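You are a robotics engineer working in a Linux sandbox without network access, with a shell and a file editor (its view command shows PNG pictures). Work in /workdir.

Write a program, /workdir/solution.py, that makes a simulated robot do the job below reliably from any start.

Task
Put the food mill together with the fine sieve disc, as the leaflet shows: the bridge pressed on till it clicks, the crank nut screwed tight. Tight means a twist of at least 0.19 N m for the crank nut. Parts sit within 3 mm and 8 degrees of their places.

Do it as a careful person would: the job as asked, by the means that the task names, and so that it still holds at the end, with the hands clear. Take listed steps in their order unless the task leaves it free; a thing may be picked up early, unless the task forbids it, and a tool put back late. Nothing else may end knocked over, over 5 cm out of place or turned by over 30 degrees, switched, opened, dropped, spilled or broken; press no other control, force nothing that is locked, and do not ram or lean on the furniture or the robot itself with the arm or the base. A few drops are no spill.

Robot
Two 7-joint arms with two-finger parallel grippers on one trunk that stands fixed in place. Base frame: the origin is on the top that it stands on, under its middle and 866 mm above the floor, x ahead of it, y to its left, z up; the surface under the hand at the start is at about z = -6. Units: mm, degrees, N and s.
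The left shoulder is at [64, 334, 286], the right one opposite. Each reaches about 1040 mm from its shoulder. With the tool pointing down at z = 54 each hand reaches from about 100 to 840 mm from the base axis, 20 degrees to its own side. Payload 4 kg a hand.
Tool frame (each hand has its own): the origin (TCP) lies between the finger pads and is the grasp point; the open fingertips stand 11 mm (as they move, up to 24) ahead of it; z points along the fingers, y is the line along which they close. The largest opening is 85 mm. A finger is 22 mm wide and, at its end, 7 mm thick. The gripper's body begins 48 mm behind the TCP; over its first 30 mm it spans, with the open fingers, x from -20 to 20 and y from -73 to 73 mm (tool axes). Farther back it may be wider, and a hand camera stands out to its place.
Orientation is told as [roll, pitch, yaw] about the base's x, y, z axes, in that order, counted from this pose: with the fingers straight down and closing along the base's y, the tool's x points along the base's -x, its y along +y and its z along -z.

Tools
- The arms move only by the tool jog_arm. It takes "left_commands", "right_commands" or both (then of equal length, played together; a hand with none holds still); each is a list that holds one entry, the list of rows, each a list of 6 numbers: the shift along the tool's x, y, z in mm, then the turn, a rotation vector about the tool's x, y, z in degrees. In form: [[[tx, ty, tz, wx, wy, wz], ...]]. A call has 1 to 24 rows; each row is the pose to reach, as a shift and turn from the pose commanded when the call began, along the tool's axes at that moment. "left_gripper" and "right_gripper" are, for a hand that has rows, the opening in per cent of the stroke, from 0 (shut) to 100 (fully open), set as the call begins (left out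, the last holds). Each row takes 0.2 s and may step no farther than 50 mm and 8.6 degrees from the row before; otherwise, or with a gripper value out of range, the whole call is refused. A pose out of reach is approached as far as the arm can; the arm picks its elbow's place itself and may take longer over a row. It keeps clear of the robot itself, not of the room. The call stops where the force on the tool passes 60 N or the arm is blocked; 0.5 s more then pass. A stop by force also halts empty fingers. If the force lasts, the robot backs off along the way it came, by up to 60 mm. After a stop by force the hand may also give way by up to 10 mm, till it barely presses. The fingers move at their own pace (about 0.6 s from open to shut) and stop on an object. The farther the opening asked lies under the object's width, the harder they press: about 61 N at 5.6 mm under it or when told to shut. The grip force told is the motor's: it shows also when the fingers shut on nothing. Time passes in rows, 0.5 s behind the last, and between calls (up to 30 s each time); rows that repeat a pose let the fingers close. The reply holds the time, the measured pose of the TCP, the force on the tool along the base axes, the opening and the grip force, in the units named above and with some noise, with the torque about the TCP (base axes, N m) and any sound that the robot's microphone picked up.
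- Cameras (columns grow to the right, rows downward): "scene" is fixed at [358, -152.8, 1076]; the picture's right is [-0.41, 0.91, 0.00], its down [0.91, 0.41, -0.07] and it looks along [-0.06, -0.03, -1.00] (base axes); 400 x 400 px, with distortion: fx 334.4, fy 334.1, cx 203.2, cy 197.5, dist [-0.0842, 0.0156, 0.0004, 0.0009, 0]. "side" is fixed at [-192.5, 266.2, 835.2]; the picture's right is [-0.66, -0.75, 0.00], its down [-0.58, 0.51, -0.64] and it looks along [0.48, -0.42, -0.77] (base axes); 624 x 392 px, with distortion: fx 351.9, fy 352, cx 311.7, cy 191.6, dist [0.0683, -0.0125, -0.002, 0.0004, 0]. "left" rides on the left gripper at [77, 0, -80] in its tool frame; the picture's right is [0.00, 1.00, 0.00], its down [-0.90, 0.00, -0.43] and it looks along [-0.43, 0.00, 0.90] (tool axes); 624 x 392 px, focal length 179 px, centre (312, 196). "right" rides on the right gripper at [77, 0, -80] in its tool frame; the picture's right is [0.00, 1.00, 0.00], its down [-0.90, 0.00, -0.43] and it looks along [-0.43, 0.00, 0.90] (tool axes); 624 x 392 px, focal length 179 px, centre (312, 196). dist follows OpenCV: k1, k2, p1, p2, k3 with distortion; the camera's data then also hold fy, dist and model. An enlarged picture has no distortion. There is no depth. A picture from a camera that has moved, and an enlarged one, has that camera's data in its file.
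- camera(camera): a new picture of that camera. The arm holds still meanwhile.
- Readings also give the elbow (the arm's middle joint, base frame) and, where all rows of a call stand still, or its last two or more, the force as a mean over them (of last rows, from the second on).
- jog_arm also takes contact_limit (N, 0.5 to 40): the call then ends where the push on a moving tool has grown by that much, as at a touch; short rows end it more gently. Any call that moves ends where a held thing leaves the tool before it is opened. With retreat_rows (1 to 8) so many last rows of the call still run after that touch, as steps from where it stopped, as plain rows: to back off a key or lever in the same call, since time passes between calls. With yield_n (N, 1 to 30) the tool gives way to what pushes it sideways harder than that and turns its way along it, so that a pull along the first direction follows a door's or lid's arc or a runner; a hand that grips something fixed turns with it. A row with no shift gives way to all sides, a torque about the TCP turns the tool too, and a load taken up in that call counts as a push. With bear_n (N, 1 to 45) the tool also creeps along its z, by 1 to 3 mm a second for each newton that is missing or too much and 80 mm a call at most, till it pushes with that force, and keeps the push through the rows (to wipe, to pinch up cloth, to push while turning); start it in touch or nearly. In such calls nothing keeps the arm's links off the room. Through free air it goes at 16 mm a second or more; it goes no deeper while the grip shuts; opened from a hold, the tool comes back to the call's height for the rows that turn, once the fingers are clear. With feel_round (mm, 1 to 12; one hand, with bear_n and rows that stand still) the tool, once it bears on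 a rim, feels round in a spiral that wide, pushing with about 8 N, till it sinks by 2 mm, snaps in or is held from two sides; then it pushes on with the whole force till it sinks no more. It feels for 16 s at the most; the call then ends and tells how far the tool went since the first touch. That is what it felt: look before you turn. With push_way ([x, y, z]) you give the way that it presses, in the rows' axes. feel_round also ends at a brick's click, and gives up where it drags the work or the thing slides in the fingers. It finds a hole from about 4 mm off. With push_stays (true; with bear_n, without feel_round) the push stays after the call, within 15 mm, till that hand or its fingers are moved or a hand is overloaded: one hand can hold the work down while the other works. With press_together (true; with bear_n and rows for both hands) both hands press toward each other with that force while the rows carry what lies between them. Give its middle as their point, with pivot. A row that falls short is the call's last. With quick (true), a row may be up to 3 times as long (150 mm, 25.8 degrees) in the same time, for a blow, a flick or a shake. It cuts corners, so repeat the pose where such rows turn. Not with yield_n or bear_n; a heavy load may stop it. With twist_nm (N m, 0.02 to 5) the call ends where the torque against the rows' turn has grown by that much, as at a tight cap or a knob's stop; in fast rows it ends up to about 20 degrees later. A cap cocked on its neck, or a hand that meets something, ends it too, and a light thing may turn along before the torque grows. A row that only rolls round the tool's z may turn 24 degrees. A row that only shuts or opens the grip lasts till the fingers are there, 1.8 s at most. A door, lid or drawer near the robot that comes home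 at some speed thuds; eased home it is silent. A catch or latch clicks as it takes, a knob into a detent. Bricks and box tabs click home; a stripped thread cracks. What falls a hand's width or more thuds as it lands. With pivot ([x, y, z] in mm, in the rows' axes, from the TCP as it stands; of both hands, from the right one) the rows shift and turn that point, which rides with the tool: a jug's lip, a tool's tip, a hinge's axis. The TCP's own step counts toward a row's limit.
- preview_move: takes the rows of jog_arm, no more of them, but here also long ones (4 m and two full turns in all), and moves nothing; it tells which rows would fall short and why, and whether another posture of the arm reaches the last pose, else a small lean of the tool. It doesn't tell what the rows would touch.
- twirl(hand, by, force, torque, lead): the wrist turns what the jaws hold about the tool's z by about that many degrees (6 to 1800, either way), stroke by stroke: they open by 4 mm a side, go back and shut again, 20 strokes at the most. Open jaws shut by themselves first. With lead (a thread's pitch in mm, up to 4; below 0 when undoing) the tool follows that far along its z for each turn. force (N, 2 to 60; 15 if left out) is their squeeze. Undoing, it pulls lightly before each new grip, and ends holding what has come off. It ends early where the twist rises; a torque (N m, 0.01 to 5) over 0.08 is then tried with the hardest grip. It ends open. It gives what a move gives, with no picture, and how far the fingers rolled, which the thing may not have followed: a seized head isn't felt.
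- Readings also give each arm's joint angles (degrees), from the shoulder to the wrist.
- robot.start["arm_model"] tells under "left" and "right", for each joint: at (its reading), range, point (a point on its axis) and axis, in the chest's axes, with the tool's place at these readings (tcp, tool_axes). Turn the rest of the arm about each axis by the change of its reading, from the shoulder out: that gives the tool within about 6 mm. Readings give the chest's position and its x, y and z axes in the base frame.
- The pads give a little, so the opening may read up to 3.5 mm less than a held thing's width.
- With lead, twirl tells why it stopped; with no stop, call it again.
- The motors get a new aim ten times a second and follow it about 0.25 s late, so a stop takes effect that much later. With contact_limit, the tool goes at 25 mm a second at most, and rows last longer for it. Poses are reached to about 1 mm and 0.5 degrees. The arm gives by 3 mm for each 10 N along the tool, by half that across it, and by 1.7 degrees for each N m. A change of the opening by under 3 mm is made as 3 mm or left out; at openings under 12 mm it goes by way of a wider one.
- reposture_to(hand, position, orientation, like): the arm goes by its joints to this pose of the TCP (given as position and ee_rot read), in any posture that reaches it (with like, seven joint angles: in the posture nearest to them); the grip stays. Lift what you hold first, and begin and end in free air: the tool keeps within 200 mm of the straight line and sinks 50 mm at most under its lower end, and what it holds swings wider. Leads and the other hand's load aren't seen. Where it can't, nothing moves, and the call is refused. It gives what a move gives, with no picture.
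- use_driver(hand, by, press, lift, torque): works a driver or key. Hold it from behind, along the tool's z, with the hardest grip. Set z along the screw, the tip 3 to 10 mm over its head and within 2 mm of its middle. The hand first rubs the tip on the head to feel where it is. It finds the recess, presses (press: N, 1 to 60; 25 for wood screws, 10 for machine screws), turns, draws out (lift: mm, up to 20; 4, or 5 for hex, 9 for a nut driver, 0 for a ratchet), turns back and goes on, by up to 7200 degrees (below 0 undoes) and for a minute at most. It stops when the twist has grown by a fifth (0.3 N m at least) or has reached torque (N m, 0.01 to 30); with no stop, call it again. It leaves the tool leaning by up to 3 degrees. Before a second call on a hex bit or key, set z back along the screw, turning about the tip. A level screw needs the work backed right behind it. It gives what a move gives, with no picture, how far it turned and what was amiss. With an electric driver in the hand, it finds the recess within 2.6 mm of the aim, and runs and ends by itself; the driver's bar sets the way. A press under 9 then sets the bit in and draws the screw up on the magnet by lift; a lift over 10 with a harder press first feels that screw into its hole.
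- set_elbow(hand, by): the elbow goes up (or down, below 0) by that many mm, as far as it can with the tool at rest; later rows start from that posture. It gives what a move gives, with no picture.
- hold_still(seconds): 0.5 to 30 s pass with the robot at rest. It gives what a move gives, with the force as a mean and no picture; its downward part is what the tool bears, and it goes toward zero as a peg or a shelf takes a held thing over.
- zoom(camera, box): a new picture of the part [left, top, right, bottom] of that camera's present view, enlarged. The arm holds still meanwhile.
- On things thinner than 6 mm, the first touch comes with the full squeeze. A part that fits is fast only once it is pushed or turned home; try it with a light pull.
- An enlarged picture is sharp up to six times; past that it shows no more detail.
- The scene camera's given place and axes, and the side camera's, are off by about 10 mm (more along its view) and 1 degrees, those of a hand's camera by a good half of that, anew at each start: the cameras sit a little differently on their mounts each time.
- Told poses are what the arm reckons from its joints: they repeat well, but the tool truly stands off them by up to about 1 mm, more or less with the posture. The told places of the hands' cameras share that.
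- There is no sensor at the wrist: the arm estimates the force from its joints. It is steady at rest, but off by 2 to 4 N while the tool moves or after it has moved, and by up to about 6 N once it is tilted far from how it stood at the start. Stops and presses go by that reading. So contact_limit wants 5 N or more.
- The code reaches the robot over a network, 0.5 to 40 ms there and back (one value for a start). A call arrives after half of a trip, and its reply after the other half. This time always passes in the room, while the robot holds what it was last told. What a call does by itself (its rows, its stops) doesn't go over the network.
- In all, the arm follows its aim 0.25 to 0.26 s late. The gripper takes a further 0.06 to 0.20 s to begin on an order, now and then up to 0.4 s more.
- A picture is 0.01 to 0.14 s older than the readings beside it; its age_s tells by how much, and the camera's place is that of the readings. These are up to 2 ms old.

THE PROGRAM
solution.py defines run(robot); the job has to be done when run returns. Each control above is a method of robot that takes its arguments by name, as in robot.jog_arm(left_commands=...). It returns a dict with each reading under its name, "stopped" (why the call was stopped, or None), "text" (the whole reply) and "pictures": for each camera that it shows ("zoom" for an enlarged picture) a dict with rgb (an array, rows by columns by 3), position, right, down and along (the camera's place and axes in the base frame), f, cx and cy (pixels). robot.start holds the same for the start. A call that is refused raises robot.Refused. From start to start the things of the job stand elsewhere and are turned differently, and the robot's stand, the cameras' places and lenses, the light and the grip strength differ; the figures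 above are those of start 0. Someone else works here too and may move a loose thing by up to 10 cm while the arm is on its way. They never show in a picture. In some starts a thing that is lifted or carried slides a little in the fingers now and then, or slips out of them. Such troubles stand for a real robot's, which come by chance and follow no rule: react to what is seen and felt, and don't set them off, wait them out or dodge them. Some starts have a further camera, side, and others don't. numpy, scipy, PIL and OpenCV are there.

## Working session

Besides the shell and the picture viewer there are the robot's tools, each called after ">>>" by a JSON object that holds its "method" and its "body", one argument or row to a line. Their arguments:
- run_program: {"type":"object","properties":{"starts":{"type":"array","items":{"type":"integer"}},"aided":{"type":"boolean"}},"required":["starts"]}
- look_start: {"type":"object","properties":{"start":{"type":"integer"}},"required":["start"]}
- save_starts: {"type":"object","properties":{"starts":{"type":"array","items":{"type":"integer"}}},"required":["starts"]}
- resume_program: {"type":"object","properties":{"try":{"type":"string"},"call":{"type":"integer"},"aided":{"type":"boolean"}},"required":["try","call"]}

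Start 0 reads:
time_s: 0.0
left_position: [455.4, -67.4, 397.9]
left_ee_rot: [-0.1, -0.1, -0.1]
left_contact_force: [0.0, 0.0, 0.0]
left_ft_torque: [0.0, 0.0, 0.0]
left_grip_width: 85.1
left_gripper_force: 0.2
left_joint angles: [45.3, 37.9, 0.9, 35.5, -0.5, 106.5, 135.4]
left_elbow: [246.0, 149.9, 618.1]
right_position: [421.7, -420.8, 377.8]
right_ee_rot: [0.0, 0.0, 0.1]
right_contact_force: [0.0, 0.0, 0.0]
right_ft_torque: [0.0, 0.0, 0.0]
right_grip_width: 85.1
right_gripper_force: 0.1
right_joint angles: [44.5, 16.9, 79.6, 86.4, -16.6, 90.4, -145.4]
right_elbow: [158.8, -247.7, 687.1]
chest position: [0.1, 0.1, 286.0]
chest axes: [[1.0, -0.0003, 0.0], [0.0003, 1.0, 0.0], [0.0, 0.0, 1.0]]
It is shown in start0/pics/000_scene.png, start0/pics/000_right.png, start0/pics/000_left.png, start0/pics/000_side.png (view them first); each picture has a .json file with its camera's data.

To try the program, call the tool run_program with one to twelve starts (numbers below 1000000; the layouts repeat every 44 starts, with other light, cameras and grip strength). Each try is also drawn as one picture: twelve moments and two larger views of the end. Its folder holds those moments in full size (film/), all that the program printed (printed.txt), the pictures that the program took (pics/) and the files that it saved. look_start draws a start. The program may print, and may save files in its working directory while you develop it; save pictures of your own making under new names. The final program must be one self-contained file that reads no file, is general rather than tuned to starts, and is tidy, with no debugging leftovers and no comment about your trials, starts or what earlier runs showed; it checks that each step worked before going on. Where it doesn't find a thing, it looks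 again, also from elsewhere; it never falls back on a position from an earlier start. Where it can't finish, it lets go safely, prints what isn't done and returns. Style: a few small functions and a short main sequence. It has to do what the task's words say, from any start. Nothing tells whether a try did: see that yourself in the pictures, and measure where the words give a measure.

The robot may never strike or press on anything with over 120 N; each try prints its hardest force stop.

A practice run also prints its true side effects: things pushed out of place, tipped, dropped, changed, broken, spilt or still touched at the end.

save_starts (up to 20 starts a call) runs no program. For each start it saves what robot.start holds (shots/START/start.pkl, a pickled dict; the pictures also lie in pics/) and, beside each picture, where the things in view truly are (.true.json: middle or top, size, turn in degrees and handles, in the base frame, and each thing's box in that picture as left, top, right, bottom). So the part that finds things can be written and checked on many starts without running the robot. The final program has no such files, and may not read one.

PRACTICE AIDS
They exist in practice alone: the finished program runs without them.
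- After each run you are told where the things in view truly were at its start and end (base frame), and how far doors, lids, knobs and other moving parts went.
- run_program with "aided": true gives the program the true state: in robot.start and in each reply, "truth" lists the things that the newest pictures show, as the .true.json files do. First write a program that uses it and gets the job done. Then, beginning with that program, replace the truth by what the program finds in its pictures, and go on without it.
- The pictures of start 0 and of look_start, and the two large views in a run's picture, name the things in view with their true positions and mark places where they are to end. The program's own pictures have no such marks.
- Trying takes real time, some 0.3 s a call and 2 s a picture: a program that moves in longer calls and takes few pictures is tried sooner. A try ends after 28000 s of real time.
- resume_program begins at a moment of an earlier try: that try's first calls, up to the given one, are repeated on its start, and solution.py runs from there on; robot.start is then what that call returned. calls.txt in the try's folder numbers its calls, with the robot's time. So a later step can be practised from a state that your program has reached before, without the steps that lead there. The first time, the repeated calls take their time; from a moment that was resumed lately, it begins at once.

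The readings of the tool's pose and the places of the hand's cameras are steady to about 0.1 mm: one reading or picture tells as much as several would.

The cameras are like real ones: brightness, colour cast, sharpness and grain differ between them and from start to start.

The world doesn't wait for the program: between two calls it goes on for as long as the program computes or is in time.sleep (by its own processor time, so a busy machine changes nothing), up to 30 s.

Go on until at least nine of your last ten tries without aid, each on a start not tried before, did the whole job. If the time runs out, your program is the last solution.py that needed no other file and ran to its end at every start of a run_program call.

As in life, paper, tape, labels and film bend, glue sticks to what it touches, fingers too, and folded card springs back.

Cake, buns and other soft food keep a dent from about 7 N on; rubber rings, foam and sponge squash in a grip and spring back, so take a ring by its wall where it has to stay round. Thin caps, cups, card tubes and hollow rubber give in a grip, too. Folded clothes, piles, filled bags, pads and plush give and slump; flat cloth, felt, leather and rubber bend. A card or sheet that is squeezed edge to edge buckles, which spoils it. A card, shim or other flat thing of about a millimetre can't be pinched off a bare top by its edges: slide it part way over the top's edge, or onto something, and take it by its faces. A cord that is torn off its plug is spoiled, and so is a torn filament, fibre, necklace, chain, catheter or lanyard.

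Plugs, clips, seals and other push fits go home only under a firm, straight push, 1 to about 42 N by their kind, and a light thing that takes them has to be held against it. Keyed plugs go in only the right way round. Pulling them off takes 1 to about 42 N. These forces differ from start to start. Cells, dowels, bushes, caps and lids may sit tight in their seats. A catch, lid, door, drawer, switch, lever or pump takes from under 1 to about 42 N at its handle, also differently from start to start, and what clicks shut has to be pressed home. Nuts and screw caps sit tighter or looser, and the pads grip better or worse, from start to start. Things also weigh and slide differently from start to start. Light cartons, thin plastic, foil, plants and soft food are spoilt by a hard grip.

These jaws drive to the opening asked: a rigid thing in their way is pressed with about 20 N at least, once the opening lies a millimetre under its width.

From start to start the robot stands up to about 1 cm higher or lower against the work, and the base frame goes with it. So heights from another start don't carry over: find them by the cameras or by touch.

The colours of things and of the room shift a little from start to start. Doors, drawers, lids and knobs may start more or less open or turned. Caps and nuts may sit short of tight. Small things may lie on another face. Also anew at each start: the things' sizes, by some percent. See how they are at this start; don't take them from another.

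```bash
cd /workdir; ls -laR . | head -60; nproc; free -g; python3 -c "import cv2, scipy, numpy; print(cv2.__version__, scipy.__version__, numpy.__version__)"; for f in start0/pics/*.json; do echo $f; cat $f; echo; done
```

```text
.:
total 16
drwxr-xr-x  4 agent agent 4096 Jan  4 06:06 .
drwxr-xr-x 22 root  root  4096 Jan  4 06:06 ..
drwxr-xr-x  2 agent agent 4096 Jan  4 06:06 pics
drwxr-xr-x  3 agent agent 4096 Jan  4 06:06 start0

./pics:
total 8
drwxr-xr-x 2 agent agent 4096 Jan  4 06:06 .
drwxr-xr-x 4 agent agent 4096 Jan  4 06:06 ..

./start0:
total 12
drwxr-xr-x 3 agent agent 4096 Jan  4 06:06 .
drwxr-xr-x 4 agent agent 4096 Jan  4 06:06 ..
drwxr-xr-x 2 agent agent 4096 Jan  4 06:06 pics

./start0/pics:
total 1452
drwxr-xr-x 2 agent agent   4096 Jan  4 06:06 .
drwxr-xr-x 3 agent agent   4096 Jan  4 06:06 ..
-rw-r--r-- 1 agent agent    192 Jan  1  1970 000_left.json
-rw-r--r-- 1 agent agent 379869 Jan  1  1970 000_left.png
-rw-r--r-- 1 agent agent    194 Jan  1  1970 000_right.json
-rw-r--r-- 1 agent agent 411285 Jan  1  1970 000_right.png
-rw-r--r-- 1 agent agent    273 Jan  1  1970 000_scene.json
-rw-r--r-- 1 agent agent 256247 Jan  1  1970 000_scene.png
-rw-r--r-- 1 agent agent    274 Jan  1  1970 000_side.json
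-rw-r--r-- 1 agent agent 409387 Jan  1  1970 000_side.png
2
               total        used        free      shared  buff/cache   available
Mem:               3           0           3           0           0           3
Swap:              0           0           0
4.12.0 1.16.1 2.3.5
start0/pics/000_left.json
{"position": [378.3, -64.0, 475.9], "right": [0.0021, 1.0, -0.0009], "down": [0.902, -0.0015, 0.4317], "along": [0.4317, -0.0017, -0.902], "f": 179.4, "cx": 312.0, "cy": 196.0, "age_s": 0.103}
start0/pics/000_right.json
{"position": [344.3, -421.4, 457.5], "right": [-0.0018, 1.0, -0.001], "down": [0.9025, 0.0021, 0.4306], "along": [0.4306, -0.0002, -0.9025], "f": 179.4, "cx": 312.0, "cy": 196.0, "age_s": 0.101}
start0/pics/000_scene.json
{"position": [358.0, -152.8, 1076.0], "right": [-0.4109, 0.9117, 0.0], "down": [0.9098, 0.41, -0.0651], "along": [-0.0594, -0.0268, -0.9979], "f": 334.4, "cx": 203.2, "cy": 197.5, "fy": 334.1, "dist": [-0.0842, 0.0156, 0.0004, 0.0009, 0], "model": "radial", "age_s": 0.109}
start0/pics/000_side.json
{"position": [-192.5, 266.2, 835.2], "right": [-0.6621, -0.7494, 0.0], "down": [-0.577, 0.5098, -0.6381], "along": [0.4782, -0.4225, -0.7699], "f": 351.9, "cx": 311.7, "cy": 191.6, "fy": 352.0, "dist": [0.0683, -0.0125, -0.002, 0.0004, 0], "model": "radial", "age_s": 0.105}
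```

View /workdir/start0/pics/000_scene.png

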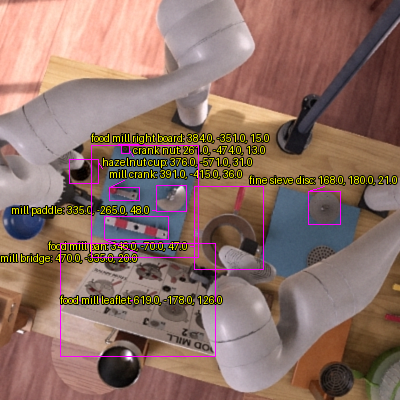

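View /workdir/start0/pics/000_right.png

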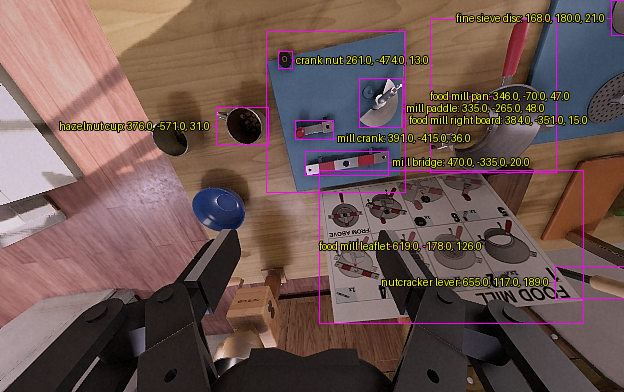

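View /workdir/start0/pics/000_left.png

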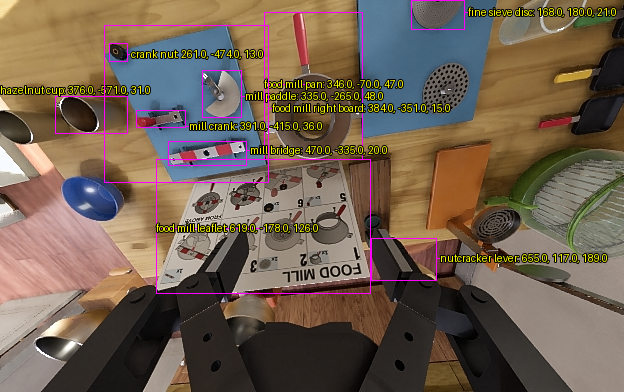

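View /workdir/start0/pics/000_side.png

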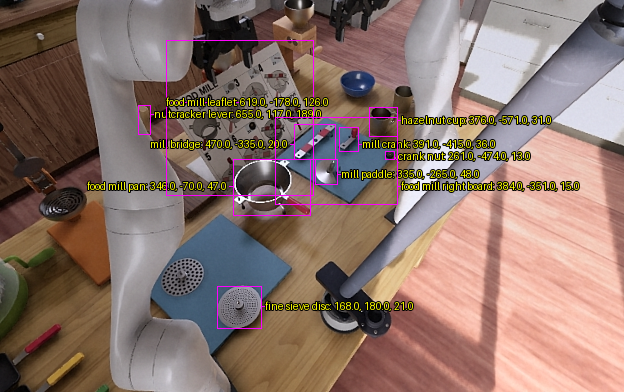

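>>> {"method": "save_starts", "body": {
  "starts": [0,1,2,3,4,5,6,7,8,9,10,11,12,13,14,15,16,17,18,19]
}}

```text
shots/0: start.pkl, pics/000_scene.true.json, pics/000_right.true.json, pics/000_left.true.json, pics/000_side.true.json
shots/1: start.pkl, pics/000_scene.true.json, pics/000_right.true.json, pics/000_left.true.json, pics/000_side.true.json
shots/2: start.pkl, pics/000_scene.true.json, pics/000_right.true.json, pics/000_left.true.json, pics/000_side.true.json
shots/3: start.pkl, pics/000_scene.true.json, pics/000_right.true.json, pics/000_left.true.json, pics/000_side.true.json
shots/4: start.pkl, pics/000_scene.true.json, pics/000_right.true.json, pics/000_left.true.json, pics/000_side.true.json
shots/5: start.pkl, pics/000_scene.true.json, pics/000_right.true.json, pics/000_left.true.json, pics/000_side.true.json
shots/6: start.pkl, pics/000_scene.true.json, pics/000_right.true.json, pics/000_left.true.json, pics/000_side.true.json
shots/7: start.pkl, pics/000_scene.true.json, pics/000_right.true.json, pics/000_left.true.json, pics/000_side.true.json
shots/8: start.pkl, pics/000_scene.true.json, pics/000_right.true.json, pics/000_left.true.json, pics/000_side.true.json
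shots/9: start.pkl, pics/000_scene.true.json, pics/000_right.true.json, pics/000_left.true.json, pics/000_side.true.json
shots/10: start.pkl, pics/000_scene.true.json, pics/000_right.true.json, pics/000_left.true.json, pics/000_side.true.json
shots/11: start.pkl, pics/000_scene.true.json, pics/000_right.true.json, pics/000_left.true.json, pics/000_side.true.json
shots/12: start.pkl, pics/000_scene.true.json, pics/000_right.true.json, pics/000_left.true.json, pics/000_side.true.json
shots/13: start.pkl, pics/000_scene.true.json, pics/000_right.true.json, pics/000_left.true.json, pics/000_side.true.json
shots/14: start.pkl, pics/000_scene.true.json, pics/000_right.true.json, pics/000_left.true.json, pics/000_side.true.json
shots/15: start.pkl, pics/000_scene.true.json, pics/000_right.true.json, pics/000_left.true.json, pics/000_side.true.json
shots/16: start.pkl, pics/000_scene.true.json, pics/000_right.true.json, pics/000_left.true.json, pics/000_side.true.json
shots/17: start.pkl, pics/000_scene.true.json, pics/000_right.true.json, pics/000_left.true.json, pics/000_side.true.json
shots/18: start.pkl, pics/000_scene.true.json, pics/000_right.true.json, pics/000_left.true.json, pics/000_side.true.json
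shots/19: start.pkl, pics/000_scene.true.json, pics/000_right.true.json, pics/000_left.true.json, pics/000_side.true.json
```

```bash
cd /workdir; ls shots shots/0 shots/0/pics; for f in shots/0/pics/*.true.json; do echo $f; cat $f; echo; done; python3 -c "
import pickle
s=pickle.load(open('shots/0/start.pkl','rb'))
for k,v in s.items():
    if k=='pictures':
        for c,p in v.items(): print(c,{a:(b if a!='rgb' else b.shape) for a,b in p.items()})
    else: print(k,repr(v))
"
```

```text
shots:
0
1
10
11
12
13
14
15
16
17
18
19
2
3
4
5
6
7
8
9

shots/0:
pics
start.pkl

shots/0/pics:
000_left.json
000_left.png
000_left.true.json
000_right.json
000_right.png
000_right.true.json
000_scene.json
000_scene.png
000_scene.true.json
000_side.json
000_side.png
000_side.true.json
shots/0/pics/000_left.true.json
{"time_s": 0.0, "things": [{"name": "food mill pan", "centre": [346.0, -70.0, 47.0], "size": [200.0, 247.0, 108.0], "yaw": -81.0, "tilt": 0, "foot_top_z": [-6.0, 101.0], "box": [264, 12, 362, 159]}, {"name": "fine sieve disc", "centre": [168.0, 180.0, 21.0], "size": [102.0, 102.0, 31.0], "yaw": -136.0, "tilt": 0, "foot_top_z": [6.0, 36.0], "box": [411, 0, 464, 29]}, {"name": "mill paddle", "centre": [335.0, -265.0, 48.0], "size": [94.0, 70.0, 94.0], "yaw": -50.0, "tilt": 21, "foot_top_z": [-17.0, 112.0], "box": [202, 70, 241, 117]}, {"name": "mill crank", "centre": [391.0, -415.0, 36.0], "size": [85.0, 23.0, 43.0], "yaw": -80.0, "tilt": 0, "foot_top_z": [14.0, 57.0], "box": [136, 110, 185, 127]}, {"name": "mill bridge", "centre": [470.0, -335.0, 20.0], "size": [200.0, 25.0, 8.0], "yaw": -80.0, "tilt": 0, "foot_top_z": [16.0, 24.0], "box": [168, 141, 246, 165]}, {"name": "crank nut", "centre": [261.0, -474.0, 13.0], "size": [27.0, 27.0, 13.0], "yaw": 109.0, "tilt": 0, "foot_top_z":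 [6.0, 19.0], "box": [109, 43, 127, 61]}, {"name": "nutcracker lever", "centre": [655.0, 117.0, 189.0], "handles": [[615.0, 110.0, 267.0]], "moves": "turns", "axis": [0.16, -0.99, 0.0], "pivot": [727.0, 129.0, 53.0], "now": -0.0, "shut_open": [0.0, 62.0], "box": [371, 238, 436, 280]}, {"name": "food mill leaflet", "centre": [619.0, -178.0, 126.0], "size": [420.0, 193.0, 265.0], "yaw": -81.0, "tilt": 0, "foot_top_z": [-6.0, 259.0], "box": [156, 159, 370, 293]}, {"name": "hazelnut cup", "centre": [376.0, -571.0, 31.0], "size": [104.0, 72.0, 75.0], "yaw": -111.0, "tilt": 0, "foot_top_z": [-6.0, 69.0], "handles": [[360.0, -613.0, 35.0]], "box": [55, 96, 127, 133]}, {"name": "food mill right board", "centre": [384.0, -351.0, 15.0], "size": [278.0, 299.0, 42.0], "yaw": -80.0, "tilt": 0, "foot_top_z": [-6.0, 36.0], "box": [104, 25, 268, 182]}]}
shots/0/pics/000_right.true.json
{"time_s": 0.0, "things": [{"name": "food mill pan", "centre": [346.0, -70.0, 47.0], "size": [200.0, 247.0, 108.0], "yaw": -81.0, "tilt": 0, "foot_top_z": [-6.0, 101.0], "box": [430, 19, 556, 172]}, {"name": "fine sieve disc", "centre": [168.0, 180.0, 21.0], "size": [102.0, 102.0, 31.0], "yaw": -136.0, "tilt": 0, "foot_top_z": [6.0, 36.0], "box": [611, 0, 624, 35]}, {"name": "mill paddle", "centre": [335.0, -265.0, 48.0], "size": [94.0, 70.0, 94.0], "yaw": -50.0, "tilt": 21, "foot_top_z": [-17.0, 112.0], "box": [359, 78, 402, 127]}, {"name": "mill crank", "centre": [391.0, -415.0, 36.0], "size": [85.0, 23.0, 43.0], "yaw": -80.0, "tilt": 0, "foot_top_z": [14.0, 57.0], "box": [295, 120, 333, 139]}, {"name": "mill bridge", "centre": [470.0, -335.0, 20.0], "size": [200.0, 25.0, 8.0], "yaw": -80.0, "tilt": 0, "foot_top_z": [16.0, 24.0], "box": [305, 151, 388, 175]}, {"name": "crank nut", "centre": [261.0, -474.0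, 13.0], "size": [27.0, 27.0, 13.0], "yaw": 109.0, "tilt": 0, "foot_top_z": [6.0, 19.0], "box": [278, 51, 292, 68]}, {"name": "nutcracker lever", "centre": [655.0, 117.0, 189.0], "handles": [[615.0, 110.0, 267.0]], "moves": "turns", "axis": [0.16, -0.99, 0.0], "pivot": [727.0, 129.0, 53.0], "now": -0.0, "shut_open": [0.0, 62.0], "box": [555, 266, 624, 298]}, {"name": "food mill leaflet", "centre": [619.0, -178.0, 126.0], "size": [420.0, 193.0, 265.0], "yaw": -81.0, "tilt": 0, "foot_top_z": [-6.0, 259.0], "box": [319, 170, 583, 323]}, {"name": "hazelnut cup", "centre": [376.0, -571.0, 31.0], "size": [104.0, 72.0, 75.0], "yaw": -111.0, "tilt": 0, "foot_top_z": [-6.0, 69.0], "handles": [[360.0, -613.0, 35.0]], "box": [216, 107, 268, 145]}, {"name": "food mill right board", "centre": [384.0, -351.0, 15.0], "size": [278.0, 299.0, 42.0], "yaw": -80.0, "tilt": 0, "foot_top_z": [-6.0, 36.0], "box": [266, 31, 405, 192]}]}
shots/0/pics/000_scene.true.json
{"time_s": 0.0, "things": [{"name": "food mill pan", "centre": [346.0, -70.0, 47.0], "size": [200.0, 247.0, 108.0], "yaw": -81.0, "tilt": 0, "foot_top_z": [-6.0, 101.0], "box": [194, 186, 263, 269]}, {"name": "fine sieve disc", "centre": [168.0, 180.0, 21.0], "size": [102.0, 102.0, 31.0], "yaw": -136.0, "tilt": 0, "foot_top_z": [6.0, 36.0], "box": [308, 191, 340, 224]}, {"name": "mill paddle", "centre": [335.0, -265.0, 48.0], "size": [94.0, 70.0, 94.0], "yaw": -50.0, "tilt": 21, "foot_top_z": [-17.0, 112.0], "box": [156, 185, 186, 211]}, {"name": "mill crank", "centre": [391.0, -415.0, 36.0], "size": [85.0, 23.0, 43.0], "yaw": -80.0, "tilt": 0, "foot_top_z": [14.0, 57.0], "box": [109, 187, 139, 200]}, {"name": "mill bridge", "centre": [470.0, -335.0, 20.0], "size": [200.0, 25.0, 8.0], "yaw": -80.0, "tilt": 0, "foot_top_z": [16.0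, 24.0], "box": [104, 216, 168, 239]}, {"name": "crank nut", "centre": [261.0, -474.0, 13.0], "size": [27.0, 27.0, 13.0], "yaw": 109.0, "tilt": 0, "foot_top_z": [6.0, 19.0], "box": [121, 145, 129, 153]}, {"name": "nutcracker lever", "centre": [655.0, 117.0, 189.0], "handles": [[615.0, 110.0, 267.0]], "moves": "turns", "axis": [0.16, -0.99, 0.0], "pivot": [727.0, 129.0, 53.0], "now": -0.0, "shut_open": [0.0, 62.0]}, {"name": "food mill leaflet", "centre": [619.0, -178.0, 126.0], "size": [420.0, 193.0, 265.0], "yaw": -81.0, "tilt": 0, "foot_top_z": [-6.0, 259.0], "box": [60, 243, 215, 356]}, {"name": "hazelnut cup", "centre": [376.0, -571.0, 31.0], "size": [104.0, 72.0, 75.0], "yaw": -111.0, "tilt": 0, "foot_top_z": [-6.0, 69.0], "handles": [[360.0, -613.0, 35.0]], "box": [69, 159, 98, 183]}, {"name": "food mill right board", "centre": [384.0, -351.0, 15.0], "size": [278.0, 299.0, 42.0], "yaw": -80.0, "tilt": 0, "foot_top_z": [-6.0, 36.0], "box": [91, 145, 198, 257]}]}
shots/0/pics/000_side.true.json
{"time_s": 0.0, "things": [{"name": "food mill pan", "centre": [346.0, -70.0, 47.0], "size": [200.0, 247.0, 108.0], "yaw": -81.0, "tilt": 0, "foot_top_z": [-6.0, 101.0], "box": [233, 159, 310, 215]}, {"name": "fine sieve disc", "centre": [168.0, 180.0, 21.0], "size": [102.0, 102.0, 31.0], "yaw": -136.0, "tilt": 0, "foot_top_z": [6.0, 36.0], "box": [217, 286, 261, 328]}, {"name": "mill paddle", "centre": [335.0, -265.0, 48.0], "size": [94.0, 70.0, 94.0], "yaw": -50.0, "tilt": 21, "foot_top_z": [-17.0, 112.0], "box": [315, 159, 337, 184]}, {"name": "mill crank", "centre": [391.0, -415.0, 36.0], "size": [85.0, 23.0, 43.0], "yaw": -80.0, "tilt": 0, "foot_top_z": [14.0, 57.0], "box": [339, 127, 358, 151]}, {"name": "mill bridge", "centre": [470.0, -335.0, 20.0], "size": [200.0, 25.0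, 8.0], "yaw": -80.0, "tilt": 0, "foot_top_z": [16.0, 24.0], "box": [294, 124, 335, 159]}, {"name": "crank nut", "centre": [261.0, -474.0, 13.0], "size": [27.0, 27.0, 13.0], "yaw": 109.0, "tilt": 0, "foot_top_z": [6.0, 19.0], "box": [385, 151, 394, 159]}, {"name": "nutcracker lever", "centre": [655.0, 117.0, 189.0], "handles": [[615.0, 110.0, 267.0]], "moves": "turns", "axis": [0.16, -0.99, 0.0], "pivot": [727.0, 129.0, 53.0], "now": -0.0, "shut_open": [0.0, 62.0], "box": [138, 105, 150, 134]}, {"name": "food mill leaflet", "centre": [619.0, -178.0, 126.0], "size": [420.0, 193.0, 265.0], "yaw": -81.0, "tilt": 0, "foot_top_z": [-6.0, 259.0], "box": [166, 40, 313, 195]}, {"name": "hazelnut cup", "centre": [376.0, -571.0, 31.0], "size": [104.0, 72.0, 75.0], "yaw": -111.0, "tilt": 0, "foot_top_z": [-6.0, 69.0], "handles": [[360.0, -613.0, 35.0]], "box": [369, 107, 397, 136]}, {"name": "food mill right board", "centre": [384.0, -351.0, 15.0], "size": [278.0, 299.0, 42.0], "yaw": -80.0, "tilt": 0, "foot_top_z": [-6.0, 36.0], "box": [275, 117, 397, 204]}]}
stopped None
text 'time_s: 0.0\nleft_position: [455.4, -67.4, 397.9]\nleft_ee_rot: [-0.1, -0.1, -0.1]\nleft_contact_force: [0.0, 0.0, 0.0]\nleft_ft_torque: [0.0, 0.0, 0.0]\nleft_grip_width: 85.1\nleft_gripper_force: 0.2\nleft_joint angles: [45.3, 37.9, 0.9, 35.5, -0.5, 106.5, 135.4]\nleft_elbow: [246.0, 149.9, 618.1]\nright_position: [421.7, -420.8, 377.8]\nright_ee_rot: [0.0, 0.0, 0.1]\nright_contact_force: [0.0, 0.0, 0.0]\nright_ft_torque: [0.0, 0.0, 0.0]\nright_grip_width: 85.1\nright_gripper_force: 0.1\nright_joint angles: [44.5, 16.9, 79.6, 86.4, -16.6, 90.4, -145.4]\nright_elbow: [158.8, -247.7, 687.1]\nchest position: [0.1, 0.1, 286.0]\nchest axes: [[1.0, -0.0003, 0.0], [0.0003, 1.0, 0.0], [0.0, 0.0, 1.0]]'
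time_s 0.0
left_position [455.4, -67.4, 397.9]
left_ee_rot [-0.1, -0.1, -0.1]
left_contact_force [0.0, 0.0, 0.0]
left_ft_torque [0.0, 0.0, 0.0]
left_grip_width 85.1
left_gripper_force 0.2
left_joint angles [45.3, 37.9, 0.9, 35.5, -0.5, 106.5, 135.4]
left_elbow [246.0, 149.9, 618.1]
right_position [421.7, -420.8, 377.8]
right_ee_rot [0.0, 0.0, 0.1]
right_contact_force [0.0, 0.0, 0.0]
right_ft_torque [0.0, 0.0, 0.0]
right_grip_width 85.1
right_gripper_force 0.1
right_joint angles [44.5, 16.9, 79.6, 86.4, -16.6, 90.4, -145.4]
right_elbow [158.8, -247.7, 687.1]
chest position [0.1, 0.1, 286.0]
chest axes [[1.0, -0.0003, 0.0], [0.0003, 1.0, 0.0], [0.0, 0.0, 1.0]]
scene {'position': array([ 358. , -152.8, 1076. ]), 'right': array([-0.4109,  0.9117,  0.    ]), 'down': array([ 0.9098,  0.41  , -0.0651]), 'along': array([-0.0594, -0.0268, -0.9979]), 'f': 334.4, 'cx': 203.2, 'cy': 197.5, 'fy': 334.1, 'dist': array([-0.0842,  0.0156,  0.0004,  0.0009,  0.    ]), 'model': 'radial', 'age_s': 0.109, 'rgb': (400, 400, 3)}
right {'position': array([ 344.3, -421.4,  457.5]), 'right': array([-0.0018,  1.    , -0.001 ]), 'down': array([0.9025, 0.0021, 0.4306]), 'along': array([ 4.306e-01, -2.000e-04, -9.025e-01]), 'f': 179.4, 'cx': 312.0, 'cy': 196.0, 'age_s': 0.101, 'rgb': (392, 624, 3)}
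left {'position': array([378.3, -64. , 475.9]), 'right': array([ 2.1e-03,  1.0e+00, -9.0e-04]), 'down': array([ 0.902 , -0.0015,  0.4317]), 'along': array([ 0.4317, -0.0017, -0.902 ]), 'f': 179.4, 'cx': 312.0, 'cy': 196.0, 'age_s': 0.103, 'rgb': (392, 624, 3)}
side {'position': array([-192.5,  266.2,  835.2]), 'right': array([-0.6621, -0.7494,  0.    ]), 'down': array([-0.577 ,  0.5098, -0.6381]), 'along': array([ 0.4782, -0.4225, -0.7699]), 'f': 351.9, 'cx': 311.7, 'cy': 191.6, 'fy': 352.0, 'dist': array([ 0.0683, -0.0125, -0.002 ,  0.0004,  0.    ]), 'model': 'radial', 'age_s': 0.105, 'rgb': (392, 624, 3)}
arm_model {'left': {'at': [45.29, 37.91, 0.87, 35.51, -0.53, 106.47, 135.35], 'range': [[-175.0, 175.0], [-126.0, 126.0], [-175.0, 175.0], [2.0, 145.0], [-175.0, 175.0], [-117.0, 117.0], [-175.0, 175.0]], 'point': [[60.0, 330.0, -128.3], [63.8, 333.8, 0.0], [159.3, 246.4, 166.0], [245.8, 150.0, 331.9], [383.2, 4.8, 391.3], [455.1, -66.8, 421.5], [455.3, -67.1, 254.1]], 'axis': [[0.0, 0.0, -1.0], [0.7107, 0.7035, 0.0], [0.4323, -0.4367, 0.7889], [0.7021, 0.712, 0.0094], [0.6806, -0.6749, 0.2853], [0.704, 0.7102, 0.0005], [0.0016, -0.0009, -1.0]], 'slides': [False, False, False, False, False, False, False], 'tcp': [455.5, -67.2, 112.0], 'tool_axes': [[-1.0, 0.0018, -0.0016], [0.0018, 1.0, -0.0009], [0.0016, -0.0009, -1.0]]}, 'right': {'at': [44.55, 16.88, 79.62, 86.44, -16.57, 90.36, -145.4], 'range': [[-175.0, 175.0], [-126.0, 126.0], [-175.0, 175.0], [2.0, 145.0], [-175.0, 175.0], [-117.0, 117.0], [-175.0, 175.0]], 'point': [[60.0, -330.0, -128.3], [63.8, -333.8, 0.0], [111.8, -295.5, 201.4], [158.8, -247.7, 400.9], [334.0, -360.7, 400.5], [421.4, -420.5, 401.3], [421.6, -420.5, 233.9]], 'axis': [[0.0, 0.0, 1.0], [-0.7015, 0.7127, 0.0], [-0.2069, -0.2036, -0.9569], [0.5445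, 0.7887, -0.2856], [-0.8241, 0.5663, -0.0073], [0.5664, 0.8242, -0.0003], [-0.0006, 0.0008, 1.0]], 'slides': [False, False, False, False, False, False, False], 'tcp': [421.7, -420.6, 91.8], 'tool_axes': [[-1.0, -0.0018, -0.0006], [-0.0018, 1.0, -0.0008], [0.0006, -0.0008, -1.0]]}}
```

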